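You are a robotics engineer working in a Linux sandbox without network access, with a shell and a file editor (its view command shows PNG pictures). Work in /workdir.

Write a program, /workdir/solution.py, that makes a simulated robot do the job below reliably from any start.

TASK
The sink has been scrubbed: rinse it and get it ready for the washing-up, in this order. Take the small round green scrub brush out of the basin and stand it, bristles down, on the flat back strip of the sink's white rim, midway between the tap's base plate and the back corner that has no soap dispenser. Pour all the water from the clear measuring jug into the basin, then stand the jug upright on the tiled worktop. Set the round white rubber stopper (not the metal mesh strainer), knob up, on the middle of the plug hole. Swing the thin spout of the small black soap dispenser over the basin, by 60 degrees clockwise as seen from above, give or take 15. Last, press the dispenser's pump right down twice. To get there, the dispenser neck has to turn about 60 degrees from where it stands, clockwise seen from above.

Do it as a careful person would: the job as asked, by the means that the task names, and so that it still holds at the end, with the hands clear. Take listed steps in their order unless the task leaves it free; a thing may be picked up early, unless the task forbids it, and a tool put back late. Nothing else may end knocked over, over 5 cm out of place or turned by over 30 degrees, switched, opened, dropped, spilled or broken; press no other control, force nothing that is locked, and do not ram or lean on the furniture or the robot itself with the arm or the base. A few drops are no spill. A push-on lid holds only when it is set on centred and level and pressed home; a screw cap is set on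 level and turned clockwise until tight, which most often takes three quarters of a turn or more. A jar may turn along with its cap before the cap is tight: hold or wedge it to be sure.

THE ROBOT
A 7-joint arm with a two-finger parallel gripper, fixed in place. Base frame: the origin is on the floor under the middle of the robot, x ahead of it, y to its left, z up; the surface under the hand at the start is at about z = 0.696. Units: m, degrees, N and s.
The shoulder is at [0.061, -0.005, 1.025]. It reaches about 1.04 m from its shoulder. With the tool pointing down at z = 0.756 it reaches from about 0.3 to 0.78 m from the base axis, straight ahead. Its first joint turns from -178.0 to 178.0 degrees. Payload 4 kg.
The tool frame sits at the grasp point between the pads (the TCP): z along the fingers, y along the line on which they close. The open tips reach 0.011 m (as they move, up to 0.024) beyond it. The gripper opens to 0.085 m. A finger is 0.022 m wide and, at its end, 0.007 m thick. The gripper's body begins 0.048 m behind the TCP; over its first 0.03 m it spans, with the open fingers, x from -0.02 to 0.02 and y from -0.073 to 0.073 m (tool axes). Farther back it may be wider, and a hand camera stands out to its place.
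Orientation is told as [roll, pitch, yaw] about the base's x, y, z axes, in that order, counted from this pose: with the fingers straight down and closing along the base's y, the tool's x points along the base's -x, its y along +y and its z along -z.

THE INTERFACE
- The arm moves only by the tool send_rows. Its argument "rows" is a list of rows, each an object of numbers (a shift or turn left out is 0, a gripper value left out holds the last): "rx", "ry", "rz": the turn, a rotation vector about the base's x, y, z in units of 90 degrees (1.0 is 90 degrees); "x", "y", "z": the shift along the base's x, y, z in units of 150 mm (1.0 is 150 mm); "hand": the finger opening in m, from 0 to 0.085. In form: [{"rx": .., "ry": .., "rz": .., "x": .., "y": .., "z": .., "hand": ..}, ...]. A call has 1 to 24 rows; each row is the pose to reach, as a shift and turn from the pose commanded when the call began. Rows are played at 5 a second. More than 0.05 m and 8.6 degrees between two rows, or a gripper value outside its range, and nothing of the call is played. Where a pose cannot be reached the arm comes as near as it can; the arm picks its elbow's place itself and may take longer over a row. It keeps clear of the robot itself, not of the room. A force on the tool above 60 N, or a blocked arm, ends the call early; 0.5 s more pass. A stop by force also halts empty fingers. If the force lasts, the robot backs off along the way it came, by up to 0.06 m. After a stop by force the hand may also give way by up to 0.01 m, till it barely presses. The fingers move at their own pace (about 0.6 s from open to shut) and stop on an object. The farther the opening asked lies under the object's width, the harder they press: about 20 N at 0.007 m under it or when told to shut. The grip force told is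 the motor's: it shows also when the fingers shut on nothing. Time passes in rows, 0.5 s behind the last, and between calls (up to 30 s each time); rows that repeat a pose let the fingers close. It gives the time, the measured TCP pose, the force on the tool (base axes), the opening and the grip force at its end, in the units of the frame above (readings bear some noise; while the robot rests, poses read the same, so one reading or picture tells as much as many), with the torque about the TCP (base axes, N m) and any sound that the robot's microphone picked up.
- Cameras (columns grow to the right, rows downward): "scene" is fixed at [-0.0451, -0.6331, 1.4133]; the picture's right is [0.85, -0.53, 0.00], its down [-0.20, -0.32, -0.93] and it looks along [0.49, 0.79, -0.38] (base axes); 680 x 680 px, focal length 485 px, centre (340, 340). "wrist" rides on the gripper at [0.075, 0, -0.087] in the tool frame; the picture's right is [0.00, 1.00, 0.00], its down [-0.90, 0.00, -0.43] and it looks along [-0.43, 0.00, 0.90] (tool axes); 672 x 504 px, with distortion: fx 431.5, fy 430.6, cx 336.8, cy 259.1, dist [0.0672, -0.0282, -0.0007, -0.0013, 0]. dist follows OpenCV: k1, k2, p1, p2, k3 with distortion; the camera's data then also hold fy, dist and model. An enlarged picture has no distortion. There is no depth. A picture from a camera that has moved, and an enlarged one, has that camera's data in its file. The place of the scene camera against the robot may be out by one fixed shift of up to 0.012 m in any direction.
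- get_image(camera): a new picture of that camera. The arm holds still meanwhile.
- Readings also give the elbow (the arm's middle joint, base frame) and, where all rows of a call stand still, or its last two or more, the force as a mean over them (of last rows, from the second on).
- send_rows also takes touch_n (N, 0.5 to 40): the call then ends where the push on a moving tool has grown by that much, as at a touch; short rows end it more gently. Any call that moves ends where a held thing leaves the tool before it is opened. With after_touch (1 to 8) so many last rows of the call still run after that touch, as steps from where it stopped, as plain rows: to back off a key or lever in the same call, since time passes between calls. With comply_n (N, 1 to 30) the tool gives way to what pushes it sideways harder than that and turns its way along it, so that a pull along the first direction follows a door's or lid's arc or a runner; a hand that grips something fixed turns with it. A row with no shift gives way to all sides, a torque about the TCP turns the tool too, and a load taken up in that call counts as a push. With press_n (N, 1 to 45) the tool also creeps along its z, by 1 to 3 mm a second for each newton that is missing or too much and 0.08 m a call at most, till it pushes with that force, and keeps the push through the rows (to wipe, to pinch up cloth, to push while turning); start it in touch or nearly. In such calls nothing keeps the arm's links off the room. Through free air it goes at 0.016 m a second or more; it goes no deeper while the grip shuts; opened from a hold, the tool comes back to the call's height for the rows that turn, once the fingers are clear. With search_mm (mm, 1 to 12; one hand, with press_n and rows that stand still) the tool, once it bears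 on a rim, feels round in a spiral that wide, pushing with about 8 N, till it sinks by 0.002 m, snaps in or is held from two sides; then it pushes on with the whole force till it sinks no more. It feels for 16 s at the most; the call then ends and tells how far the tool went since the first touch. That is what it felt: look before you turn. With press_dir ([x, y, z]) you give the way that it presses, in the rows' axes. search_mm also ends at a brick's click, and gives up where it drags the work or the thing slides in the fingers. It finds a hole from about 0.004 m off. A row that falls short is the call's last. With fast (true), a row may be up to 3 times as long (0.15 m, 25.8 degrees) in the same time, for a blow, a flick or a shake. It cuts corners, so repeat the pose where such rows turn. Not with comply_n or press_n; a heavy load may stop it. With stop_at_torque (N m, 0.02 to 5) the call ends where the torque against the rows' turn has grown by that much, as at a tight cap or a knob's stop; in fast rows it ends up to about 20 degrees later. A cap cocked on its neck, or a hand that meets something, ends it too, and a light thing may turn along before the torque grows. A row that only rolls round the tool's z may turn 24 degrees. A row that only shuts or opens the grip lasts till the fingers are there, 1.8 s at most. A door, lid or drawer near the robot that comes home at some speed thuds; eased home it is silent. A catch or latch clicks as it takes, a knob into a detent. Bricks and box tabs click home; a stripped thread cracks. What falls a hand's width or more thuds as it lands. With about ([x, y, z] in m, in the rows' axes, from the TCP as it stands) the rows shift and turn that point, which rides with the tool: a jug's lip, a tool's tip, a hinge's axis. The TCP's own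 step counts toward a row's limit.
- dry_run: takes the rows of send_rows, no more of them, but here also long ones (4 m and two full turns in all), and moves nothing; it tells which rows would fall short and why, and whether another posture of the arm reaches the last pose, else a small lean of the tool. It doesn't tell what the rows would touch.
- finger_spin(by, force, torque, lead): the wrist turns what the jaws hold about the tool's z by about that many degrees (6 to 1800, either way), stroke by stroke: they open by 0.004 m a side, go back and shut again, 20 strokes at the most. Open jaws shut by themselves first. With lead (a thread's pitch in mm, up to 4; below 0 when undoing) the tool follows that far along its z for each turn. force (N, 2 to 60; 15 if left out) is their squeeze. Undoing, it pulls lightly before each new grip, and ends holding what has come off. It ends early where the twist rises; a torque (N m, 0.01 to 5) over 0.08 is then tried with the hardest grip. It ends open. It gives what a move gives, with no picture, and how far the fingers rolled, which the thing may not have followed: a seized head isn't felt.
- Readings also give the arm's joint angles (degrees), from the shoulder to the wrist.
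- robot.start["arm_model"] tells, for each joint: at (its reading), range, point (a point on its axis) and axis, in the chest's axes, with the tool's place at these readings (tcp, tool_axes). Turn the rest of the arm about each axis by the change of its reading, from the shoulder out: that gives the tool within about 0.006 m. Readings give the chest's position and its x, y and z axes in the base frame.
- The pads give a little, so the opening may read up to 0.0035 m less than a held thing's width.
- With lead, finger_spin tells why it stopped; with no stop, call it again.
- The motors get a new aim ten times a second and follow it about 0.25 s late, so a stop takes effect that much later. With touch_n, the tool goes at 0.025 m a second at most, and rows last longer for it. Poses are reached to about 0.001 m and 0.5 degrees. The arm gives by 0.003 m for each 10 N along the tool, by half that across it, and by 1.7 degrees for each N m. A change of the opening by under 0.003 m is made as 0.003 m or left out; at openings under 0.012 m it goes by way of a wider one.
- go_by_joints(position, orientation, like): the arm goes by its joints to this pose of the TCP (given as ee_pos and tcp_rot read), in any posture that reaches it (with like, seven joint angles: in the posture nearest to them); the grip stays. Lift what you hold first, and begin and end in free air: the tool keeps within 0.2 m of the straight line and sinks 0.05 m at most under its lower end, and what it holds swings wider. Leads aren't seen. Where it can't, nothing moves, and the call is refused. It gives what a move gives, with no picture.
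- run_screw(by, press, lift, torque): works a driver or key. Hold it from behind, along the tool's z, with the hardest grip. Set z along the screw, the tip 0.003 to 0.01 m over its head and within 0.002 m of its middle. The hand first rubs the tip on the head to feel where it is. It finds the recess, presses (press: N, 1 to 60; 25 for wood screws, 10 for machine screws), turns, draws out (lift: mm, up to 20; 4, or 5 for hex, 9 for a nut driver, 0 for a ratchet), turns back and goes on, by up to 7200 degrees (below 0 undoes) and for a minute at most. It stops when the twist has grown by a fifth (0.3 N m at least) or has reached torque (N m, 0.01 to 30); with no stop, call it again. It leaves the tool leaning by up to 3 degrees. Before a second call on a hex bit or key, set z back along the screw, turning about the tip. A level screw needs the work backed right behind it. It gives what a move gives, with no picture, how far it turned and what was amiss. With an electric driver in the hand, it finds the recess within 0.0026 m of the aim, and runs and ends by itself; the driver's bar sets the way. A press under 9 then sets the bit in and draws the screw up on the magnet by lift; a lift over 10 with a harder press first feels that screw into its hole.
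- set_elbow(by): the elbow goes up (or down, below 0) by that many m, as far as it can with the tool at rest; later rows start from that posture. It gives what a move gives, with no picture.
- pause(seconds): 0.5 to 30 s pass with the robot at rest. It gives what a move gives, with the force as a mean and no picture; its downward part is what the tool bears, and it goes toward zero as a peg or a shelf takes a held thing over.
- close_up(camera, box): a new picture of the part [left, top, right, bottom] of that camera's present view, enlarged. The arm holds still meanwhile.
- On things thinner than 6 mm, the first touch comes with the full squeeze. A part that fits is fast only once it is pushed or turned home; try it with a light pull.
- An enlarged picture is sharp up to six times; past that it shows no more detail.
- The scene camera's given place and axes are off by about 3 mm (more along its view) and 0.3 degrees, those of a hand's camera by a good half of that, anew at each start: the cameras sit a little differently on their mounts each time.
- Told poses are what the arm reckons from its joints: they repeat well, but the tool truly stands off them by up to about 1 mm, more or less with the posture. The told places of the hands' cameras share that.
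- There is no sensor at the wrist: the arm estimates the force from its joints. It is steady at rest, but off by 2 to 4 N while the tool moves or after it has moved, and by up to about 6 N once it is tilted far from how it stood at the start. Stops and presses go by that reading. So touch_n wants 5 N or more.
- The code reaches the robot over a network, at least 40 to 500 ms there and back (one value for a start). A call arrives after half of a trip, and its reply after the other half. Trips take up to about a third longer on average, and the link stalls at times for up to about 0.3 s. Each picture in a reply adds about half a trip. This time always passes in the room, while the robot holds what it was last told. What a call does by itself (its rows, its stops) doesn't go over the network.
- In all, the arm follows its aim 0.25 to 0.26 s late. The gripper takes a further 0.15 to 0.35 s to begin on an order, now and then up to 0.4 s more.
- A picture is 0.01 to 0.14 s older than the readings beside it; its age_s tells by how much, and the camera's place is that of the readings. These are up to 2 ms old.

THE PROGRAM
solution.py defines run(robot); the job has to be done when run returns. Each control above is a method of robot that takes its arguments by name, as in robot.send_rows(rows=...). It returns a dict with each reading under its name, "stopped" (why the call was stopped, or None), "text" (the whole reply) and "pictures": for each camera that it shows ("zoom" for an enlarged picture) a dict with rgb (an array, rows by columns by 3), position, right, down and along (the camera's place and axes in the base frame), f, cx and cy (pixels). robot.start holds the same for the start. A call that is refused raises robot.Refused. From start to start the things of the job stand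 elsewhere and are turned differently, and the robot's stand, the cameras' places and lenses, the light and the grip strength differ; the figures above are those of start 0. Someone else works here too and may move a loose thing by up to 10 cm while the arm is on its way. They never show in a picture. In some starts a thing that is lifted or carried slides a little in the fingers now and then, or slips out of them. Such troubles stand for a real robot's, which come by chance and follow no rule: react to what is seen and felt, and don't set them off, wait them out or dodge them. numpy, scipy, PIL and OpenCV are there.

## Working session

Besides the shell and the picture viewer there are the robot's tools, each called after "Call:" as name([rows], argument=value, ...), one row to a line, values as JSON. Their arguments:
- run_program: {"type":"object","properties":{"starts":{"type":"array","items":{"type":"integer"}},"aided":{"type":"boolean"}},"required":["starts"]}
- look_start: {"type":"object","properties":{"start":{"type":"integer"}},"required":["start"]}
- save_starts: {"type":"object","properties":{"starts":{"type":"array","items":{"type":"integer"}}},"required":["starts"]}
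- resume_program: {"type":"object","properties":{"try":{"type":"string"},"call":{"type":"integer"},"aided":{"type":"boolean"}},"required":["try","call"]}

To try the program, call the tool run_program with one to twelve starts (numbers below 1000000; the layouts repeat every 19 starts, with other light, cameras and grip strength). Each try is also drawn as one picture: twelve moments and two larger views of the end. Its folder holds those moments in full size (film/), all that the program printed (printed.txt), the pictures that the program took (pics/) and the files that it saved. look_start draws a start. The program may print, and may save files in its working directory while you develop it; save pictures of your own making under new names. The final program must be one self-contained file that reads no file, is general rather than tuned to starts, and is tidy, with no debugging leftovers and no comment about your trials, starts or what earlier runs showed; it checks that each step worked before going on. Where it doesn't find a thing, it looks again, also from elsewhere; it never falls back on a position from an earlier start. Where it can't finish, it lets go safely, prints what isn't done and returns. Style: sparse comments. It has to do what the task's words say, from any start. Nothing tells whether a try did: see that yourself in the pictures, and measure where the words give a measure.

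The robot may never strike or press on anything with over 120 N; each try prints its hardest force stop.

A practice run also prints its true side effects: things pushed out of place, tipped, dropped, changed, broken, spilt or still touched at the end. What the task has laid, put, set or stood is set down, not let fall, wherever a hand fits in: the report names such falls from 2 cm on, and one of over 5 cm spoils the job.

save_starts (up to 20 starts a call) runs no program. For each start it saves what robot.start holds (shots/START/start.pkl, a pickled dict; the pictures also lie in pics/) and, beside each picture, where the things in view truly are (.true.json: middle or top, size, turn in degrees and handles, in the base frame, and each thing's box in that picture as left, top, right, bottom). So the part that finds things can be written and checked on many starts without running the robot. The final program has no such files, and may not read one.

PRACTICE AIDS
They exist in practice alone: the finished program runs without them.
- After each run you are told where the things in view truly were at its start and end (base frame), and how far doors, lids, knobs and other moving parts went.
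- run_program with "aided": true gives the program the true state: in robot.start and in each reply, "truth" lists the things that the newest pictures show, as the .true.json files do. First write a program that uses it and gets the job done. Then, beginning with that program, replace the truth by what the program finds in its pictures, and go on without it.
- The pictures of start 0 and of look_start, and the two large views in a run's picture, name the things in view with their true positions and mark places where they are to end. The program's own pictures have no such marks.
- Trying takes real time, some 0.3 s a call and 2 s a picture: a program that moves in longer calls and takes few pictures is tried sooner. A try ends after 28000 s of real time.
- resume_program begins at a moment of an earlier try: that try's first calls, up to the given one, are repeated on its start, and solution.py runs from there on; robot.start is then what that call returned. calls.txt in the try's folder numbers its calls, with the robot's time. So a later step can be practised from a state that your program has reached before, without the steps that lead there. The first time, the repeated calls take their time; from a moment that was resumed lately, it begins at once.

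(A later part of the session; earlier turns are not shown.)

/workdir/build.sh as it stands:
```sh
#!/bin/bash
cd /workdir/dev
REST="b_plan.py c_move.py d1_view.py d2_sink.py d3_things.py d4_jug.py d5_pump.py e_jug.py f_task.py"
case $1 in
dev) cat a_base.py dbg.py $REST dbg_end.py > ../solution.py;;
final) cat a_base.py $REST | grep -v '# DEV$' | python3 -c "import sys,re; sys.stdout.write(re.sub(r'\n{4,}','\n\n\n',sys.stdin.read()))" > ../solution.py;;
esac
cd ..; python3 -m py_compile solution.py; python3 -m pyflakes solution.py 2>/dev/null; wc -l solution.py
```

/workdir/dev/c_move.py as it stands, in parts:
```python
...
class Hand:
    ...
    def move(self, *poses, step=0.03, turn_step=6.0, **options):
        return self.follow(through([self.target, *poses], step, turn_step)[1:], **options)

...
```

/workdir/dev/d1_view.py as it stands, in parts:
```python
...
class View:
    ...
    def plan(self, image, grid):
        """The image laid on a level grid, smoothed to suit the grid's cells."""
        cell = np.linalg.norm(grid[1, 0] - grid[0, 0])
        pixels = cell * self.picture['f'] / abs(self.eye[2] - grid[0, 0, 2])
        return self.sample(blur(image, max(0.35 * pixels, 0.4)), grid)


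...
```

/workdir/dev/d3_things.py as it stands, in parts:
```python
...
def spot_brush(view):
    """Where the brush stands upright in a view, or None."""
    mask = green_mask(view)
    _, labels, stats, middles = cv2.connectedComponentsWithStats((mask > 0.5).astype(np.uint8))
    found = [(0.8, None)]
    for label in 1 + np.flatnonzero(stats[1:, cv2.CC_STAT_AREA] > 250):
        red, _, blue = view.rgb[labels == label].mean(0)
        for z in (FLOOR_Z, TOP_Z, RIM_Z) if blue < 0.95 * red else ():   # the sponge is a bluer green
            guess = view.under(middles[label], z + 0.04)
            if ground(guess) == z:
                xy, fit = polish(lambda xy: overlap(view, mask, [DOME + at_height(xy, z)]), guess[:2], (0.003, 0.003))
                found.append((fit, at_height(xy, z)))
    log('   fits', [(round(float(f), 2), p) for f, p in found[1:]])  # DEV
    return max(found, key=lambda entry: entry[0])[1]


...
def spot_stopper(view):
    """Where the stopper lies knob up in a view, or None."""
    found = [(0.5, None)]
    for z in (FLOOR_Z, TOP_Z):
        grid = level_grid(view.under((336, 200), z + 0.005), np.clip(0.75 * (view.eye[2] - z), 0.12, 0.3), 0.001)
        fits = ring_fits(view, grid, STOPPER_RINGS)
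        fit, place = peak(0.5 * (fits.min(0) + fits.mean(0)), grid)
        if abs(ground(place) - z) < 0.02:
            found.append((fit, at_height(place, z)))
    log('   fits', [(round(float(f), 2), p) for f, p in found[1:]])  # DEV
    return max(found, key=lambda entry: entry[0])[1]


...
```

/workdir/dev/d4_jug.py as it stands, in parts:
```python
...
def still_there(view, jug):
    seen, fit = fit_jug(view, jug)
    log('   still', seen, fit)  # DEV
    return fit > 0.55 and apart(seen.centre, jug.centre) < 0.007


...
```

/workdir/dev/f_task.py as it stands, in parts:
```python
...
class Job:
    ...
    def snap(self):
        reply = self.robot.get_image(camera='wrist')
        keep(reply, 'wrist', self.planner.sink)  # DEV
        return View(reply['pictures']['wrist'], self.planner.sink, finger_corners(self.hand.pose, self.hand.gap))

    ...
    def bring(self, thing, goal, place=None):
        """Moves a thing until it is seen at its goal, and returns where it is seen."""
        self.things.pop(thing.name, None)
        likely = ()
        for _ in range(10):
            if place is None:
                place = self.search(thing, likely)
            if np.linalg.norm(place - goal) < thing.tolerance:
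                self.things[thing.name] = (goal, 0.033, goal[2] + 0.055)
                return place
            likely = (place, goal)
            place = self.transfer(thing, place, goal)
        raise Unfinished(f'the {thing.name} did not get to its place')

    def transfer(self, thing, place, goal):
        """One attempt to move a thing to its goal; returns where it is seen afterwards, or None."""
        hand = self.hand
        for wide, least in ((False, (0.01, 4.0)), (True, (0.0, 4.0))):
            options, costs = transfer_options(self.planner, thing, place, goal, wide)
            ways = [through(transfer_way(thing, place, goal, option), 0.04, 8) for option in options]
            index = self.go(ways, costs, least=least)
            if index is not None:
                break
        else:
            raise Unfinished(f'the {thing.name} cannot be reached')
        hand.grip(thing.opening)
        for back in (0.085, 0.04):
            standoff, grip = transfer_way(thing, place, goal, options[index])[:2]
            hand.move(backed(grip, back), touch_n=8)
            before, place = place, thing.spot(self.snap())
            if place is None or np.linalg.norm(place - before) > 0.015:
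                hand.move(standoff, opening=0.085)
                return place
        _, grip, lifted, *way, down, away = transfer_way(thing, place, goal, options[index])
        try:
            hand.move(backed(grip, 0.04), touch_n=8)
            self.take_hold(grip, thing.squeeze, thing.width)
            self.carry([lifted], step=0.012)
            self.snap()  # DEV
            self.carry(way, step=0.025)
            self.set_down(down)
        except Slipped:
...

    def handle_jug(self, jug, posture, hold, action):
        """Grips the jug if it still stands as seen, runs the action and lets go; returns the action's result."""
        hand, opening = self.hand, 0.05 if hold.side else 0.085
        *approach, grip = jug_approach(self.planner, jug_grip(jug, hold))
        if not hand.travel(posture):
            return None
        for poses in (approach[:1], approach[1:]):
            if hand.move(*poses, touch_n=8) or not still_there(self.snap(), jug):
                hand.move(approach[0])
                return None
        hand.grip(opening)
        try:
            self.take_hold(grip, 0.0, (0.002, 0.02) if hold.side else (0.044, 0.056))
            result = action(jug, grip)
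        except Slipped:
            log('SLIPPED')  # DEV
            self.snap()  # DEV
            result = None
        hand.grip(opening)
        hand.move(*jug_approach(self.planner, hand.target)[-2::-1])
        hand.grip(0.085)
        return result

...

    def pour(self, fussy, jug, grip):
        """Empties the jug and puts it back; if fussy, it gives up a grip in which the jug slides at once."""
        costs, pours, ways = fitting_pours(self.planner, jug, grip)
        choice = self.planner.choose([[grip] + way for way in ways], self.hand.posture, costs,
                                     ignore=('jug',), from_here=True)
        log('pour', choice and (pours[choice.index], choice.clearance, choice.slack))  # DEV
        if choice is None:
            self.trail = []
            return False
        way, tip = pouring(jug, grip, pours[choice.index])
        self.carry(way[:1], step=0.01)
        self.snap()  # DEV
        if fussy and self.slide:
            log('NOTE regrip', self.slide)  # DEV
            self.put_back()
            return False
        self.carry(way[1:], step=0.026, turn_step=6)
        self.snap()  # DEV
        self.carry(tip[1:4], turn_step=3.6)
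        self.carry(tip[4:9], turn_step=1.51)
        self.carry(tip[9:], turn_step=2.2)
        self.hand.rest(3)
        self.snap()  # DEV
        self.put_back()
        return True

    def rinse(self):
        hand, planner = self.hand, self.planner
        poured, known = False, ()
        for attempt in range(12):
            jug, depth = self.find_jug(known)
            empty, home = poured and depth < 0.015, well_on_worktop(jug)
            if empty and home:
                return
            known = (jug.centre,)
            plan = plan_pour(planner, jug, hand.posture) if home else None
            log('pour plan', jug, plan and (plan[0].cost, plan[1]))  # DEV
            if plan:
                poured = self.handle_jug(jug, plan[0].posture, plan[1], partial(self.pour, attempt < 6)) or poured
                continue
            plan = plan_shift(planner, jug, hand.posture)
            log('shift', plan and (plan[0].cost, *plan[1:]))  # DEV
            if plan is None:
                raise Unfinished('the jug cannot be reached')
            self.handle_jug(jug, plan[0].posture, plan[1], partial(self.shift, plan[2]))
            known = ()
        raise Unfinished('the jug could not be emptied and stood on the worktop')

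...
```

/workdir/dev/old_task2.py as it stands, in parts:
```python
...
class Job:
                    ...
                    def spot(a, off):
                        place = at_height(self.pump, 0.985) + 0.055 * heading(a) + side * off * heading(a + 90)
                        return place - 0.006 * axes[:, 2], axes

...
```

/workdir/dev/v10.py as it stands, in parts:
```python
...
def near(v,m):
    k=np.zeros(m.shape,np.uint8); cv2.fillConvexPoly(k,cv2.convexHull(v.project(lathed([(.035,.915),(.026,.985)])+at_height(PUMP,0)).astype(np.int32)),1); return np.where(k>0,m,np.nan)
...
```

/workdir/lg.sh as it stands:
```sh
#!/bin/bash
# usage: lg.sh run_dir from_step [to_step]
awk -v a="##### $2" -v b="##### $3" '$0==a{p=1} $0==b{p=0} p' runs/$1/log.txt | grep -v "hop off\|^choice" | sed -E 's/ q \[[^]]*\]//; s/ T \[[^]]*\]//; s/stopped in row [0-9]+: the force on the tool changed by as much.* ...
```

```bash
cd /workdir/dev && python3 - <<'E'
s=open('d3_things.py').read()
s=s.replace("found = [(0.8, None)]","found = [(0.72, None)]").replace("found = [(0.5, None)]","found = [(0.42, None)]")
open('d3_things.py','w').write(s)
s=open('f_task.py').read()
s=s.replace('''        for _ in range(10):
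            if place is None:''','''        for attempt in range(10):
            if place is None:''')
s=s.replace("place = self.transfer(thing, place, goal)\n        raise","place = self.transfer(thing, place, goal, wary=attempt < 4)\n        raise")
s=s.replace('''    def transfer(self, thing, place, goal):
        """One attempt to move a thing to its goal; returns where it is seen afterwards, or None."""''','''    def transfer(self, thing, place, goal, wary):
        """One attempt to move a thing to its goal; returns where it is seen afterwards, or None.

        If wary, the thing is gripped only when it is seen again from near.
        """''')
s=s.replace('''            before, place = place, thing.spot(self.snap())
            if place is None or np.linalg.norm(place - before) > 0.015:
                hand.move(standoff, opening=0.085)
                return place
''','''            seen = thing.spot(self.snap())
            if wary if seen is None else np.linalg.norm(seen - place) > 0.015:
                hand.move(standoff, opening=0.085)
                return seen
            place = place if seen is None else seen
''')
s=s.replace('''    def handle_jug(self, jug, posture, hold, action):
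        """Grips the jug if it still stands as seen, runs the action and lets go; returns the action's result."""''','''    def handle_jug(self, jug, posture, hold, action, wary):
        """Grips the jug, runs the action and lets go; returns the action's result.

        If wary, the jug is gripped only when it is seen again from near.
        """''')
s=s.replace("if hand.move(*poses, touch_n=8) or not still_there(self.snap(), jug):","if hand.move(*poses, touch_n=8) or wary and not still_there(self.snap(), jug):")
s=s.replace('''    def pour(self, fussy, jug, grip):
        """Empties the jug and puts it back; if fussy, it gives up a grip in which the jug slides at once."""''','''    def pour(self, wary, jug, grip):
        """Empties the jug and puts it back; if wary, it gives up a grip in which the jug slides at once."""''').replace("if fussy and self.slide","if wary and self.slide")
s=s.replace("            known = (jug.centre,)\n","            known, wary = (jug.centre,), attempt < 6\n")
s=s.replace("partial(self.pour, attempt < 6)) or poured","partial(self.pour, wary), wary) or poured").replace("partial(self.shift, plan[2]))","partial(self.shift, plan[2]), wary)")
open('f_task.py','w').write(s)
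E
cd ..; ./build.sh dev; for s in 208 210; do W=130 ./lg.sh 014_start$s rinse set_stopper| grep "still\|NOTE\|SLIP" ; done
```

```text
1501 solution.py
 still Jug(centre=([-0.2283, 0.6085, 0.903 ]), yaw=(194.9327086924357)) 0.8146819523402623
 still Jug(centre=([-0.2294, 0.6085, 0.903 ]), yaw=(194.3529156798248)) 0.8582219696044922
 still Jug(centre=([-0.2664, 0.5472, 0.903 ]), yaw=(250.12312212795214)) 0.8298850353853202
 still Jug(centre=([-0.2619, 0.5428, 0.903 ]), yaw=(245.02299363974737)) 0.3951414489746094
 still Jug(centre=([-0.2666, 0.5472, 0.903 ]), yaw=(250.566933167591)) 0.8223611337167246
 still Jug(centre=([-0.2663, 0.548 , 0.903 ]), yaw=(249.3928188246821)) 0.9224437930719639
 still Jug(centre=([-0.2672, 0.6513, 0.903 ]), yaw=(249.70656356283422)) 0.965130641542632
 still Jug(centre=([-0.2672, 0.6507, 0.903 ]), yaw=(250.31486753271415)) 0.9161447882652283
 still Jug(centre=([-0.2547, 0.5362, 0.903 ]), yaw=(252.34135547019403)) 0.32344906670706614
 still Jug(centre=([-0.2616, 0.5334, 0.903 ]), yaw=(256.59119018919336)) 0.7343941643124535
 still Jug(centre=([-0.2614, 0.5341, 0.903 ]), yaw=(256.8919835584763)) 0.9359958855680717
```

Call:
run_program(starts=[202,204,206,212,213,214,215,216,217,218,219,220], aided=true)

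```text
start 202: the program ran to its end; ended at 421 s after 185 calls; force stops 0; side effects: none; picture: runs/015_start202/film.png
truly, at the start (base frame, m): palm scrub brush middle [0.707, -0.008, 0.723], turned -42.0 degrees; sink ledge top [0.832, 0.325, 0.915], turned -90.0 degrees; measuring jug middle [0.304, 0.597, 0.975], turned -2.0 degrees; white sink middle [0.656, 0.099, 0.673], turned -90.0 degrees; rubber sink stopper middle [0.64, 0.51, 0.917], turned -90.0 degrees; plug hole top [0.583, 0.081, 0.696], turned -90.0 degrees; dispenser neck middle [0.82, -0.107, 0.942], turned to 60.0 degrees (shut 0.0, open 60.0); soap pump middle [0.816, -0.109, 0.961], slid to -0.0 (shut 0.0, open 0.013); tap spout middle [0.71, 0.1, 1.256], turned to 0.0 degrees (shut 0.0, open 55.0)
truly, at the end (base frame, m): palm scrub brush middle [0.829, 0.327, 0.942], turned -21.0 degrees; sink ledge top [0.832, 0.325, 0.915], turned -90.0 degrees; measuring jug middle [0.297, 0.596, 0.975], turned -105.0 degrees; white sink middle [0.656, 0.099, 0.673], turned -90.0 degrees; rubber sink stopper middle [0.584, 0.082, 0.71], turned -127.0 degrees; plug hole top [0.583, 0.081, 0.696], turned -90.0 degrees; dispenser neck middle [0.82, -0.107, 0.942], turned to -0.1 degrees (shut 0.0, open 60.0); soap pump middle [0.816, -0.105, 0.961], slid to -0.0 (shut 0.0, open 0.013); tap spout middle [0.71, 0.1, 1.256], turned to 0.0 degrees (shut 0.0, open 55.0); tap lever middle [0.825, 0.026, 1.05], turned to 0.0 degrees (shut 0.0, open 28.0); temperature knob middle [0.82, 0.036, 1.018], turned to -0.0 degrees (shut 0.0, open 80.0)
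truly, parts that move: dispenser neck turns from 0 (shut) to 60 (open) degrees: 60 at the start, -0.1 to 60 on the way, -0.1 at the end; soap pump slides from 0 (shut) to 13 (open) mm: -0 at the start, -0 to 13 on the way, -0 at the end; tap spout turns from 0 (shut) to 55 (open) degrees: 0 at the start, 0 to 0 on the way, 0 at the end; tap lever turns from 0 (shut) to 28 (open) degrees: 0 at the start, 0 to 0 on the way, 0 at the end; temperature knob turns from 0 (shut) to 80 (open) degrees: -0 at the start, -0 to -0 on the way, -0 at the end; cream cleanser flip lid turns from 0 (shut) to 150 (open) degrees: -0 at the start, -0 to -0 on the way, -0 at the end; top drawer slides from 0 (shut) to 640 (open) mm: 0 at the start, 0 to 0 on the way, 0 at the end
All steps are done.

start 204: the program ran to its end; ended at 372 s after 180 calls; force stops 0; side effects: none; picture: runs/015_start204/film.png
truly, at the start (base frame, m): palm scrub brush middle [0.66, -0.098, 0.724], turned 31.0 degrees; sink ledge top [0.782, 0.275, 0.915], turned -90.0 degrees; measuring jug middle [0.245, 0.717, 0.975], turned -116.0 degrees; white sink middle [0.606, 0.049, 0.673], turned -90.0 degrees; rubber sink stopper middle [0.59, 0.46, 0.917], turned -90.0 degrees; plug hole top [0.533, 0.031, 0.696], turned -90.0 degrees; dispenser neck middle [0.77, -0.157, 0.942], turned to 60.0 degrees (shut 0.0, open 60.0); soap pump middle [0.766, -0.159, 0.961], slid to -0.0 (shut 0.0, open 0.013); tap spout middle [0.66, 0.05, 1.256], turned to 0.0 degrees (shut 0.0, open 55.0)
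truly, at the end (base frame, m): palm scrub brush middle [0.781, 0.279, 0.942], turned 59.0 degrees; sink ledge top [0.782, 0.275, 0.915], turned -90.0 degrees; measuring jug middle [0.256, 0.558, 0.975], turned -140.0 degrees; white sink middle [0.606, 0.049, 0.673], turned -90.0 degrees; rubber sink stopper middle [0.534, 0.034, 0.71], turned -103.0 degrees; plug hole top [0.533, 0.031, 0.696], turned -90.0 degrees; dispenser neck middle [0.77, -0.157, 0.942], turned to -2.2 degrees (shut 0.0, open 60.0); soap pump middle [0.766, -0.155, 0.961], slid to -0.0 (shut 0.0, open 0.013); tap spout middle [0.66, 0.05, 1.256], turned to 0.0 degrees (shut 0.0, open 55.0); tap lever middle [0.775, -0.024, 1.05], turned to 0.0 degrees (shut 0.0, open 28.0)
truly, parts that move: dispenser neck turns from 0 (shut) to 60 (open) degrees: 60 at the start, -2.2 to 60 on the way, -2.2 at the end; soap pump slides from 0 (shut) to 13 (open) mm: -0 at the start, -0 to 13 on the way, -0 at the end; tap spout turns from 0 (shut) to 55 (open) degrees: 0 at the start, 0 to 0 on the way, 0 at the end; tap lever turns from 0 (shut) to 28 (open) degrees: 0 at the start, 0 to 0 on the way, 0 at the end; temperature knob turns from 0 (shut) to 80 (open) degrees: -0 at the start, -0 to -0 on the way, -0 at the end; cream cleanser flip lid turns from 0 (shut) to 150 (open) degrees: -0 at the start, -0 to -0 on the way, -0 at the end; top drawer slides from 0 (shut) to 640 (open) mm: 0 at the start, 0 to 0 on the way, 0 at the end; second drawer slides from 0 (shut) to 640 (open) mm: 0 at the start, 0 to 0 on the way, 0 at the end
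All steps are done.

start 206: the program ran to its end; ended at 310 s after 161 calls; force stops 0; side effects: none; picture: runs/015_start206/film.png
truly, at the start (base frame, m): palm scrub brush middle [0.656, -0.008, 0.723], turned 163.0 degrees; sink ledge top [0.782, 0.325, 0.915], turned -90.0 degrees; measuring jug middle [0.267, 0.625, 0.975], turned -83.0 degrees; white sink middle [0.605, 0.099, 0.673], turned -90.0 degrees; rubber sink stopper middle [0.59, 0.51, 0.917], turned -90.0 degrees; soap pump middle [0.766, -0.109, 0.961], slid to -0.0 (shut 0.0, open 0.013)
truly, at the end (base frame, m): palm scrub brush middle [0.784, 0.332, 0.942], turned -150.0 degrees; sink ledge top [0.782, 0.325, 0.915], turned -90.0 degrees; measuring jug middle [0.266, 0.622, 0.975], turned -82.0 degrees; white sink middle [0.605, 0.099, 0.673], turned -90.0 degrees; rubber sink stopper middle [0.53, 0.081, 0.71], turned -126.0 degrees; plug hole top [0.533, 0.081, 0.696], turned -90.0 degrees; dispenser neck middle [0.77, -0.107, 0.942], turned to -3.0 degrees (shut 0.0, open 60.0); soap pump middle [0.766, -0.104, 0.961], slid to -0.0 (shut 0.0, open 0.013); tap spout middle [0.66, 0.1, 1.256], turned to 0.0 degrees (shut 0.0, open 55.0); tap lever middle [0.775, 0.027, 1.05], turned to 0.0 degrees (shut 0.0, open 28.0); temperature knob middle [0.769, 0.037, 1.018], turned to -0.0 degrees (shut 0.0, open 80.0)
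truly, parts that move: soap pump slides from 0 (shut) to 13 (open) mm: -0 at the start, -0 to 13 on the way, -0 at the end; tap spout turns from 0 (shut) to 55 (open) degrees: 0 at the start, 0 to 0 on the way, 0 at the end; tap lever turns from 0 (shut) to 28 (open) degrees: 0 at the start, 0 to 0 on the way, 0 at the end; temperature knob turns from 0 (shut) to 80 (open) degrees: -0 at the start, -0 to -0 on the way, -0 at the end; dispenser neck turns from 0 (shut) to 60 (open) degrees: 60 at the start, -3 to 60 on the way, -3 at the end; end cupboard drawer slides from 0 (shut) to 545 (open) mm: 0 at the start, 0 to 0 on the way, 0 at the end; cream cleanser flip lid turns from 0 (shut) to 150 (open) degrees: -0 at the start, -0 to -0 on the way, -0 at the end; top drawer slides from 0 (shut) to 640 (open) mm: 0 at the start, 0 to 0 on the way, 0 at the end
All steps are done.

start 212: the program ran to its end; ended at 326 s after 155 calls; force stops 0; side effects: none; picture: runs/015_start212/film.png
truly, at the start (base frame, m): palm scrub brush middle [0.64, -0.16, 0.723], turned 22.0 degrees; sink ledge top [0.782, 0.225, 0.915], turned -90.0 degrees; measuring jug middle [0.242, 0.51, 0.975], turned 41.0 degrees; white sink middle [0.605, -0.001, 0.673], turned -90.0 degrees; rubber sink stopper middle [0.59, 0.41, 0.917], turned -90.0 degrees; plug hole top [0.533, -0.019, 0.696], turned -90.0 degrees; dispenser neck middle [0.77, -0.207, 0.942], turned to 60.0 degrees (shut 0.0, open 60.0); soap pump middle [0.766, -0.209, 0.961], slid to -0.0 (shut 0.0, open 0.013); tap spout middle [0.66, 0.0, 1.256], turned to 0.0 degrees (shut 0.0, open 55.0)
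truly, at the end (base frame, m): palm scrub brush middle [0.779, 0.227, 0.942], turned 77.0 degrees; sink ledge top [0.782, 0.225, 0.915], turned -90.0 degrees; measuring jug middle [0.247, 0.512, 0.975], turned 42.0 degrees; white sink middle [0.605, -0.001, 0.673], turned -90.0 degrees; rubber sink stopper middle [0.534, -0.02, 0.71], turned -109.0 degrees; plug hole top [0.533, -0.019, 0.696], turned -90.0 degrees; dispenser neck middle [0.77, -0.207, 0.942], turned to -0.3 degrees (shut 0.0, open 60.0); soap pump middle [0.766, -0.205, 0.961], slid to -0.0 (shut 0.0, open 0.013); tap spout middle [0.66, 0.0, 1.256], turned to 0.0 degrees (shut 0.0, open 55.0)
truly, parts that move: dispenser neck turns from 0 (shut) to 60 (open) degrees: 60 at the start, -0.3 to 60 on the way, -0.3 at the end; soap pump slides from 0 (shut) to 13 (open) mm: -0 at the start, -0 to 13 on the way, -0 at the end; tap spout turns from 0 (shut) to 55 (open) degrees: 0 at the start, 0 to 0 on the way, 0 at the end; tap lever turns from 0 (shut) to 28 (open) degrees: 0 at the start, 0 to 0 on the way, 0 at the end; temperature knob turns from 0 (shut) to 80 (open) degrees: -0 at the start, -0 to -0 on the way, -0 at the end; cream cleanser flip lid turns from 0 (shut) to 150 (open) degrees: -0 at the start, -0 to -0 on the way, -0 at the end; spray bottle trigger turns from 0 (shut) to 20 (open) degrees: -0 at the start, -0 to -0 on the way, -0 at the end; top drawer slides from 0 (shut) to 640 (open) mm: 0 at the start, 0 to 0 on the way, 0 at the end
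All steps are done.

start 213: the program ran to its end; ended at 377 s after 180 calls; force stops 0; side effects: none; picture: runs/015_start213/film.png
truly, at the start (base frame, m): palm scrub brush middle [0.705, -0.111, 0.723], turned 76.0 degrees; sink ledge top [0.832, 0.225, 0.915], turned -90.0 degrees; measuring jug middle [0.298, 0.577, 0.975], turned 11.0 degrees; white sink middle [0.655, -0.001, 0.673], turned -90.0 degrees; rubber sink stopper middle [0.64, 0.41, 0.917], turned -90.0 degrees; plug hole top [0.583, -0.019, 0.696], turned -90.0 degrees; soap pump middle [0.816, -0.209, 0.961], slid to -0.0 (shut 0.0, open 0.013); sponge middle [0.515, 0.51, 0.919]
truly, at the end (base frame, m): palm scrub brush middle [0.829, 0.225, 0.942], turned 124.0 degrees; sink ledge top [0.832, 0.225, 0.915], turned -90.0 degrees; measuring jug middle [0.297, 0.494, 0.975], turned -104.0 degrees; white sink middle [0.655, -0.001, 0.673], turned -90.0 degrees; rubber sink stopper middle [0.585, -0.021, 0.71], turned -161.0 degrees; plug hole top [0.583, -0.019, 0.696], turned -90.0 degrees; dispenser neck middle [0.82, -0.207, 0.942], turned to -0.5 degrees (shut 0.0, open 60.0); soap pump middle [0.816, -0.205, 0.961], slid to -0.0 (shut 0.0, open 0.013); tap spout middle [0.71, 0.0, 1.256], turned to 0.0 degrees (shut 0.0, open 55.0); tap lever middle [0.825, -0.074, 1.05], turned to 0.0 degrees (shut 0.0, open 28.0); temperature knob middle [0.819, -0.064, 1.018], turned to -0.0 degrees (shut 0.0, open 80.0)
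truly, parts that move: soap pump slides from 0 (shut) to 13 (open) mm: -0 at the start, -0 to 13 on the way, -0 at the end; tap spout turns from 0 (shut) to 55 (open) degrees: 0 at the start, 0 to 0 on the way, 0 at the end; tap lever turns from 0 (shut) to 28 (open) degrees: 0 at the start, 0 to 0 on the way, 0 at the end; temperature knob turns from 0 (shut) to 80 (open) degrees: -0 at the start, -0 to -0 on the way, -0 at the end; dispenser neck turns from 0 (shut) to 60 (open) degrees: 60 at the start, -0.5 to 60 on the way, -0.5 at the end; cream cleanser flip lid turns from 0 (shut) to 150 (open) degrees: -0 at the start, -0 to -0 on the way, -0 at the end; top drawer slides from 0 (shut) to 640 (open) mm: 0 at the start, 0 to 0 on the way, 0 at the end
All steps are done.

start 214: the program ran to its end; ended at 315 s after 154 calls; force stops 0; side effects: none; picture: runs/015_start214/film.png
truly, at the start (base frame, m): palm scrub brush middle [0.661, -0.16, 0.724], turned 135.0 degrees; sink ledge top [0.782, 0.225, 0.915], turned -90.0 degrees; measuring jug middle [0.286, 0.526, 0.975], turned 28.0 degrees; white sink middle [0.605, -0.001, 0.673], turned -90.0 degrees; rubber sink stopper middle [0.59, 0.41, 0.917], turned -90.0 degrees; plug hole top [0.533, -0.019, 0.696], turned -90.0 degrees; dispenser neck middle [0.77, -0.207, 0.942], turned to 60.0 degrees (shut 0.0, open 60.0); soap pump middle [0.766, -0.209, 0.961], slid to -0.0 (shut 0.0, open 0.013); tap spout middle [0.66, 0.0, 1.256], turned to 0.0 degrees (shut 0.0, open 55.0); tap lever middle [0.775, -0.074, 1.05], turned to 0.0 degrees (shut 0.0, open 28.0); temperature knob middle [0.769, -0.064, 1.018], turned to -0.0 degrees (shut 0.0, open 80.0)
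truly, at the end (base frame, m): palm scrub brush middle [0.779, 0.223, 0.942], turned 169.0 degrees; sink ledge top [0.782, 0.225, 0.915], turned -90.0 degrees; measuring jug middle [0.29, 0.527, 0.975], turned 29.0 degrees; white sink middle [0.605, -0.001, 0.673], turned -90.0 degrees; rubber sink stopper middle [0.534, -0.02, 0.71], turned -164.0 degrees; plug hole top [0.533, -0.019, 0.696], turned -90.0 degrees; dispenser neck middle [0.77, -0.207, 0.942], turned to -0.8 degrees (shut 0.0, open 60.0); soap pump middle [0.766, -0.205, 0.961], slid to -0.0 (shut 0.0, open 0.013); tap spout middle [0.66, 0.0, 1.256], turned to 0.0 degrees (shut 0.0, open 55.0); tap lever middle [0.775, -0.074, 1.05], turned to 0.0 degrees (shut 0.0, open 28.0); temperature knob middle [0.769, -0.064, 1.018], turned to -0.0 degrees (shut 0.0, open 80.0)
truly, parts that move: dispenser neck turns from 0 (shut) to 60 (open) degrees: 60 at the start, -0.8 to 60 on the way, -0.8 at the end; soap pump slides from 0 (shut) to 13 (open) mm: -0 at the start, -0 to 13 on the way, -0 at the end; tap spout turns from 0 (shut) to 55 (open) degrees: 0 at the start, 0 to 0 on the way, 0 at the end; tap lever turns from 0 (shut) to 28 (open) degrees: 0 at the start, 0 to 0 on the way, 0 at the end; temperature knob turns from 0 (shut) to 80 (open) degrees: -0 at the start, -0 to -0 on the way, -0 at the end; cream cleanser flip lid turns from 0 (shut) to 150 (open) degrees: -0 at the start, -0 to -0 on the way, -0 at the end; spray bottle trigger turns from 0 (shut) to 20 (open) degrees: -0 at the start, -0 to -0 on the way, -0 at the end; top drawer slides from 0 (shut) to 640 (open) mm: 0 at the start, 0 to 0 on the way, 0 at the end
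All steps are done.

start 215: the program ran to its end; ended at 362 s after 176 calls; force stops 0; side effects: none; picture: runs/015_start215/film.png
truly, at the start (base frame, m): palm scrub brush middle [0.65, -0.117, 0.723], turned -49.0 degrees; sink ledge top [0.782, 0.275, 0.915], turned -90.0 degrees; measuring jug middle [0.276, 0.611, 0.975], turned 160.0 degrees; white sink middle [0.606, 0.049, 0.673], turned -90.0 degrees; rubber sink stopper middle [0.59, 0.46, 0.917], turned -90.0 degrees; plug hole top [0.533, 0.031, 0.696], turned -90.0 degrees; dispenser neck middle [0.77, -0.157, 0.942], turned to 60.0 degrees (shut 0.0, open 60.0); soap pump middle [0.766, -0.159, 0.961], slid to -0.0 (shut 0.0, open 0.013); tap spout middle [0.66, 0.05, 1.256], turned to 0.0 degrees (shut 0.0, open 55.0)
truly, at the end (base frame, m): palm scrub brush middle [0.786, 0.277, 0.942], turned -17.0 degrees; sink ledge top [0.782, 0.275, 0.915], turned -90.0 degrees; measuring jug middle [0.262, 0.546, 0.975], turned -103.0 degrees; white sink middle [0.606, 0.049, 0.673], turned -90.0 degrees; rubber sink stopper middle [0.535, 0.031, 0.71], turned -130.0 degrees; plug hole top [0.533, 0.031, 0.696], turned -90.0 degrees; dispenser neck middle [0.77, -0.157, 0.942], turned to -2.6 degrees (shut 0.0, open 60.0); soap pump middle [0.766, -0.155, 0.961], slid to -0.0 (shut 0.0, open 0.013); tap spout middle [0.66, 0.05, 1.256], turned to 0.0 degrees (shut 0.0, open 55.0); tap lever middle [0.775, -0.024, 1.05], turned to 0.0 degrees (shut 0.0, open 28.0)
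truly, parts that move: dispenser neck turns from 0 (shut) to 60 (open) degrees: 60 at the start, -2.7 to 60 on the way, -2.6 at the end; soap pump slides from 0 (shut) to 13 (open) mm: -0 at the start, -0 to 13 on the way, -0 at the end; tap spout turns from 0 (shut) to 55 (open) degrees: 0 at the start, 0 to 0 on the way, 0 at the end; tap lever turns from 0 (shut) to 28 (open) degrees: 0 at the start, 0 to 0 on the way, 0 at the end; temperature knob turns from 0 (shut) to 80 (open) degrees: -0 at the start, -0 to -0 on the way, -0 at the end; left sink cupboard door turns from 0 (shut) to 88 (open) degrees: 0 at the start, 0 to 0 on the way, 0 at the end
All steps are done.

start 216: the program ran to its end; ended at 350 s after 164 calls; force stops 0; side effects: none; picture: runs/015_start216/film.png
truly, at the start (base frame, m): palm scrub brush middle [0.642, -0.157, 0.723], turned 82.0 degrees; sink ledge top [0.782, 0.225, 0.915], turned -90.0 degrees; measuring jug middle [0.224, 0.556, 0.975], turned 174.0 degrees; white sink middle [0.605, -0.001, 0.673], turned -90.0 degrees; rubber sink stopper middle [0.59, 0.41, 0.917], turned -90.0 degrees; plug hole top [0.533, -0.019, 0.696], turned -90.0 degrees; soap pump middle [0.766, -0.209, 0.961], slid to -0.0 (shut 0.0, open 0.013); tap spout middle [0.66, 0.0, 1.256], turned to 0.0 degrees (shut 0.0, open 55.0); tap lever middle [0.775, -0.074, 1.05], turned to 0.0 degrees (shut 0.0, open 28.0)
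truly, at the end (base frame, m): palm scrub brush middle [0.776, 0.226, 0.942], turned 137.0 degrees; sink ledge top [0.782, 0.225, 0.915], turned -90.0 degrees; measuring jug middle [0.22, 0.557, 0.975], turned 174.0 degrees; white sink middle [0.605, -0.001, 0.673], turned -90.0 degrees; rubber sink stopper middle [0.533, -0.019, 0.71], turned -163.0 degrees; plug hole top [0.533, -0.019, 0.696], turned -90.0 degrees; dispenser neck middle [0.77, -0.207, 0.942], turned to 1.4 degrees (shut 0.0, open 60.0); soap pump middle [0.766, -0.205, 0.961], slid to -0.0 (shut 0.0, open 0.013); tap spout middle [0.66, 0.0, 1.256], turned to 0.0 degrees (shut 0.0, open 55.0); tap lever middle [0.775, -0.074, 1.05], turned to 0.0 degrees (shut 0.0, open 28.0); temperature knob middle [0.769, -0.064, 1.018], turned to -0.0 degrees (shut 0.0, open 80.0)
truly, parts that move: soap pump slides from 0 (shut) to 13 (open) mm: -0 at the start, -0 to 13 on the way, -0 at the end; tap spout turns from 0 (shut) to 55 (open) degrees: 0 at the start, 0 to 0 on the way, 0 at the end; tap lever turns from 0 (shut) to 28 (open) degrees: 0 at the start, 0 to 0 on the way, 0 at the end; temperature knob turns from 0 (shut) to 80 (open) degrees: -0 at the start, -0 to -0 on the way, -0 at the end; dispenser neck turns from 0 (shut) to 60 (open) degrees: 60 at the start, 1.4 to 60 on the way, 1.4 at the end; cream cleanser flip lid turns from 0 (shut) to 150 (open) degrees: -0 at the start, -0 to -0 on the way, -0 at the end; top drawer slides from 0 (shut) to 640 (open) mm: 0 at the start, 0 to 0 on the way, 0 at the end
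All steps are done.

start 217: the program ran to its end; ended at 372 s after 175 calls; force stops 0; side effects: none; picture: runs/015_start217/film.png
truly, at the start (base frame, m): palm scrub brush middle [0.653, -0.046, 0.723], turned -86.0 degrees; sink ledge top [0.782, 0.325, 0.915], turned -90.0 degrees; measuring jug middle [0.251, 0.655, 0.975], turned 12.0 degrees; white sink middle [0.606, 0.099, 0.673], turned -90.0 degrees; rubber sink stopper middle [0.59, 0.51, 0.917], turned -90.0 degrees; plug hole top [0.533, 0.081, 0.696], turned -90.0 degrees; dispenser neck middle [0.77, -0.107, 0.942], turned to 60.0 degrees (shut 0.0, open 60.0); soap pump middle [0.766, -0.109, 0.961], slid to -0.0 (shut 0.0, open 0.013); tap spout middle [0.66, 0.1, 1.256], turned to 0.0 degrees (shut 0.0, open 55.0)
truly, at the end (base frame, m): palm scrub brush middle [0.773, 0.329, 0.942], turned -45.0 degrees; sink ledge top [0.782, 0.325, 0.915], turned -90.0 degrees; measuring jug middle [0.24, 0.605, 0.975], turned -107.0 degrees; white sink middle [0.606, 0.099, 0.673], turned -90.0 degrees; rubber sink stopper middle [0.531, 0.077, 0.71], turned -128.0 degrees; plug hole top [0.533, 0.081, 0.696], turned -90.0 degrees; dispenser neck middle [0.77, -0.107, 0.942], turned to 1.5 degrees (shut 0.0, open 60.0); soap pump middle [0.766, -0.105, 0.961], slid to -0.0 (shut 0.0, open 0.013); tap spout middle [0.66, 0.1, 1.256], turned to 0.0 degrees (shut 0.0, open 55.0)
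truly, parts that move: dispenser neck turns from 0 (shut) to 60 (open) degrees: 60 at the start, 1.4 to 60 on the way, 1.5 at the end; soap pump slides from 0 (shut) to 13 (open) mm: -0 at the start, -0 to 13 on the way, -0 at the end; tap spout turns from 0 (shut) to 55 (open) degrees: 0 at the start, 0 to 0 on the way, 0 at the end; tap lever turns from 0 (shut) to 28 (open) degrees: 0 at the start, 0 to 0 on the way, 0 at the end; temperature knob turns from 0 (shut) to 80 (open) degrees: -0 at the start, -0 to -0 on the way, -0 at the end; cream cleanser flip lid turns from 0 (shut) to 150 (open) degrees: -0 at the start, -0 to -0 on the way, -0 at the end; spray bottle trigger turns from 0 (shut) to 20 (open) degrees: -0 at the start, -0 to -0 on the way, -0 at the end; top drawer slides from 0 (shut) to 640 (open) mm: 0 at the start, 0 to 0 on the way, 0 at the end
All steps are done.

start 218: the program ran to its end; ended at 401 s after 212 calls; force stops 0; side effects: none; picture: runs/015_start218/film.png
truly, at the start (base frame, m): palm scrub brush middle [0.654, -0.051, 0.723], turned 168.0 degrees; sink ledge top [0.782, 0.325, 0.915], turned -90.0 degrees; measuring jug middle [0.223, 0.76, 0.975], turned -106.0 degrees; white sink middle [0.606, 0.099, 0.673], turned -90.0 degrees; tiled worktop top [0.52, 1.22, 0.903], turned -90.0 degrees; rubber sink stopper middle [0.59, 0.51, 0.917], turned -90.0 degrees; plug hole top [0.533, 0.081, 0.696], turned -90.0 degrees; soap pump middle [0.766, -0.109, 0.961], slid to -0.0 (shut 0.0, open 0.013); tap spout middle [0.66, 0.1, 1.256], turned to 0.0 degrees (shut 0.0, open 55.0)
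truly, at the end (base frame, m): palm scrub brush middle [0.778, 0.324, 0.942], turned 176.0 degrees; sink ledge top [0.782, 0.325, 0.915], turned -90.0 degrees; measuring jug middle [0.239, 0.584, 0.975], turned -113.0 degrees; white sink middle [0.606, 0.099, 0.673], turned -90.0 degrees; tiled worktop top [0.52, 1.22, 0.903], turned -90.0 degrees; rubber sink stopper middle [0.537, 0.08, 0.71], turned -127.0 degrees; plug hole top [0.533, 0.081, 0.696], turned -90.0 degrees; dispenser neck middle [0.77, -0.107, 0.942], turned to 1.5 degrees (shut 0.0, open 60.0); soap pump middle [0.766, -0.105, 0.961], slid to -0.0 (shut 0.0, open 0.013); tap spout middle [0.66, 0.1, 1.256], turned to 0.0 degrees (shut 0.0, open 55.0); tap lever middle [0.775, 0.026, 1.05], turned to 0.0 degrees (shut 0.0, open 28.0); temperature knob middle [0.77, 0.036, 1.018], turned to -0.0 degrees (shut 0.0, open 80.0)
truly, parts that move: soap pump slides from 0 (shut) to 13 (open) mm: -0 at the start, -0 to 13 on the way, -0 at the end; tap spout turns from 0 (shut) to 55 (open) degrees: 0 at the start, 0 to 0 on the way, 0 at the end; tap lever turns from 0 (shut) to 28 (open) degrees: 0 at the start, 0 to 0 on the way, 0 at the end; temperature knob turns from 0 (shut) to 80 (open) degrees: -0 at the start, -0 to -0 on the way, -0 at the end; dispenser neck turns from 0 (shut) to 60 (open) degrees: 60 at the start, 1.5 to 60 on the way, 1.5 at the end; cream cleanser flip lid turns from 0 (shut) to 150 (open) degrees: -0 at the start, -0 to -0 on the way, -0 at the end; top drawer slides from 0 (shut) to 640 (open) mm: 0 at the start, 0 to 0 on the way, 0 at the end; left sink cupboard door turns from 0 (shut) to 88 (open) degrees: 0 at the start, 0 to 0 on the way, 0 at the end
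All steps are done.

start 219: the program ran to its end; ended at 358 s after 170 calls; force stops 0; side effects: none; picture: runs/015_start219/film.png
truly, at the start (base frame, m): palm scrub brush middle [0.657, -0.078, 0.723], turned -82.0 degrees; sink ledge top [0.782, 0.275, 0.915], turned -90.0 degrees; measuring jug middle [0.275, 0.568, 0.975], turned -151.0 degrees; white sink middle [0.606, 0.049, 0.673], turned -90.0 degrees; tiled worktop top [0.52, 1.17, 0.903], turned -90.0 degrees; rubber sink stopper middle [0.59, 0.46, 0.917], turned -90.0 degrees; plug hole top [0.533, 0.031, 0.696], turned -90.0 degrees; soap pump middle [0.766, -0.159, 0.961], slid to -0.0 (shut 0.0, open 0.013); tap spout middle [0.66, 0.05, 1.256], turned to 0.0 degrees (shut 0.0, open 55.0); tap lever middle [0.775, -0.024, 1.05], turned to 0.0 degrees (shut 0.0, open 28.0); temperature knob middle [0.769, -0.014, 1.018], turned to -0.0 degrees (shut 0.0, open 80.0)
truly, at the end (base frame, m): palm scrub brush middle [0.784, 0.28, 0.942], turned -31.0 degrees; sink ledge top [0.782, 0.275, 0.915], turned -90.0 degrees; measuring jug middle [0.273, 0.564, 0.975], turned -151.0 degrees; white sink middle [0.606, 0.049, 0.673], turned -90.0 degrees; tiled worktop top [0.52, 1.17, 0.903], turned -90.0 degrees; rubber sink stopper middle [0.536, 0.035, 0.71], turned -159.0 degrees; plug hole top [0.533, 0.031, 0.696], turned -90.0 degrees; dispenser neck middle [0.77, -0.157, 0.942], turned to 0.2 degrees (shut 0.0, open 60.0); soap pump middle [0.766, -0.155, 0.961], slid to -0.0 (shut 0.0, open 0.013); tap spout middle [0.66, 0.05, 1.256], turned to 0.0 degrees (shut 0.0, open 55.0); tap lever middle [0.775, -0.024, 1.05], turned to 0.0 degrees (shut 0.0, open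 28.0); temperature knob middle [0.769, -0.014, 1.018], turned to -0.0 degrees (shut 0.0, open 80.0)
truly, parts that move: soap pump slides from 0 (shut) to 13 (open) mm: -0 at the start, -0 to 13 on the way, -0 at the end; tap spout turns from 0 (shut) to 55 (open) degrees: 0 at the start, 0 to 0 on the way, 0 at the end; tap lever turns from 0 (shut) to 28 (open) degrees: 0 at the start, 0 to 0 on the way, 0 at the end; temperature knob turns from 0 (shut) to 80 (open) degrees: -0 at the start, -0 to -0 on the way, -0 at the end; dispenser neck turns from 0 (shut) to 60 (open) degrees: 60 at the start, 0.2 to 60 on the way, 0.2 at the end; cream cleanser flip lid turns from 0 (shut) to 150 (open) degrees: -0 at the start, -0 to -0 on the way, -0 at the end; end cupboard drawer slides from 0 (shut) to 545 (open) mm: 0 at the start, 0 to 0 on the way, 0 at the end; top drawer slides from 0 (shut) to 640 (open) mm: 0 at the start, 0 to 0 on the way, 0 at the end
All steps are done.

start 220: the program ran to its end; ended at 477 s after 224 calls; force stops 0; side effects: none; picture: runs/015_start220/film.png
truly, at the start (base frame, m): palm scrub brush middle [0.31, -0.604, 0.723], turned -1.0 degrees; sink ledge top [0.677, -0.429, 0.915], turned -135.0 degrees; measuring jug middle [0.526, 0.146, 0.975], turned -8.0 degrees; white sink middle [0.392, -0.464, 0.673], turned -135.0 degrees; rubber sink stopper middle [0.672, -0.163, 0.917], turned -135.0 degrees; plug hole top [0.328, -0.426, 0.696], turned -135.0 degrees; soap pump middle [0.359, -0.725, 0.961], slid to -0.0 (shut 0.0, open 0.013); sponge middle [0.654, -0.003, 0.919]
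truly, at the end (base frame, m): palm scrub brush middle [0.674, -0.424, 0.942], turned 29.0 degrees; sink ledge top [0.677, -0.429, 0.915], turned -135.0 degrees; measuring jug middle [0.555, 0.145, 0.975], turned -13.0 degrees; white sink middle [0.392, -0.464, 0.673], turned -135.0 degrees; tiled worktop top [1.124, 0.389, 0.903], turned -135.0 degrees; rubber sink stopper middle [0.326, -0.423, 0.71], turned 147.0 degrees; plug hole top [0.328, -0.426, 0.696], turned -135.0 degrees; dispenser neck middle [0.363, -0.726, 0.942], turned to -3.8 degrees (shut 0.0, open 60.0); soap pump middle [0.362, -0.722, 0.961], slid to -0.0 (shut 0.0, open 0.013); tap spout middle [0.432, -0.502, 1.256], turned to 0.0 degrees (shut 0.0, open 55.0); tap lever middle [0.461, -0.635, 1.05], turned to 0.0 degrees (shut 0.0, open 28.0)
truly, parts that move: soap pump slides from 0 (shut) to 13 (open) mm: -0 at the start, -0 to 13 on the way, -0 at the end; tap spout turns from 0 (shut) to 55 (open) degrees: 0 at the start, 0 to 0 on the way, 0 at the end; tap lever turns from 0 (shut) to 28 (open) degrees: 0 at the start, 0 to 0 on the way, 0 at the end; temperature knob turns from 0 (shut) to 80 (open) degrees: -0 at the start, -0 to -0 on the way, -0 at the end; dispenser neck turns from 0 (shut) to 60 (open) degrees: 60 at the start, -3.8 to 60 on the way, -3.8 at the end; cream cleanser flip lid turns from 0 (shut) to 150 (open) degrees: -0 at the start, -0 to -0 on the way, -0 at the end; top drawer slides from 0 (shut) to 640 (open) mm: 0 at the start, 0 to 0 on the way, 0 at the end; second drawer slides from 0 (shut) to 640 (open) mm: 0 at the start, 0 to 0 on the way, 0 at the end
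All steps are done.
```

```bash
cd /workdir && python3 dev/summ.py 015 | cut -c1-420 | sed -E 's/ p1[0-9.]+\/[0-9.]+//g'
```

```text
015_start202 grip 25 MOVED brush (0.124, -0.089, 0.723)->(0.069, -0.092, 0.723) at 4 t0 noplan shift t5 t5 plan t2 t5 t5 tilts j1 j0 j104 All steps are done.|
015_start204 grip 21 t-1 noplan shift t9 t9 MOVED jug (-0.288, 0.686, 0.975)->(-0.274, 0.529, 0.975) at 12 plan t3 t8 t7 tilts j1 j1 j104 All steps are done.|
015_start206 grip 30 t-1 plan t2 t4 tilts j0 j0 j105 All steps are done.|
015_start212 grip 28 t0 plan t2 t3 tilts j0 j1 j104 All steps are done.|
015_start213 grip 43 t0 noplan shift t6 t6 MOVED jug (-0.285, 0.596, 0.975)->(-0.284, 0.517, 0.975) at 12 plan t2 t3 tilts j1 j1 j105 All steps are done.|
015_start214 grip 21 t-1 plan t2 t3 tilts j1 j1 j105 All steps are done.|
015_start215 grip 26 t-0 noplan shift t7 t6 MOVED jug (-0.257, 0.58, 0.975)->(-0.271, 0.517, 0.975) at 12 plan t1 [set_stopper: stopped in row 1: the held thing left the tool; the commanded pose is now the measured one] t3 tilts j1 j1 j104 All steps are done.|
015_start216 grip 38 t0 plan t2 t3 tilts j0 j1 j105 All steps are done.|
015_start217 grip 34 MOVED brush (0.12, -0.127, 0.723)->(0.079, -0.056, 0.723) at 4 t-1 noplan shift t5 t5 MOVED jug (-0.282, 0.574, 0.975)->(-0.294, 0.526, 0.975) at 13 plan t2 t3 tilts j0 j1 j105 All steps are done.|
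015_start218 grip 36 MOVED brush (0.121, -0.132, 0.723)->(0.131, -0.106, 0.725) at 4 t-1 noplan shift t7 t6 MOVED jug (-0.31, 0.679, 0.975)->(-0.291, 0.516, 0.975) at 13 plan NOTE regrip 0.016799999999999995 t4 plan t3 t4 tilts j1 j0 j1 j105 All steps are done.|
015_start219 grip 28 t0 plan t2 t3 tilts j0 j0 j105 All steps are done.|
015_start220 grip 37 t1 plan NOTE regrip 0.015400000000000053 t4 plan NOTE regrip 0.015400000000000053 t3 plan NOTE regrip 0.015400000000000053 t3 plan t9 t8 t5 t5 tilts j0 j0 j0 j0 j0 j106 All steps are done.|
```

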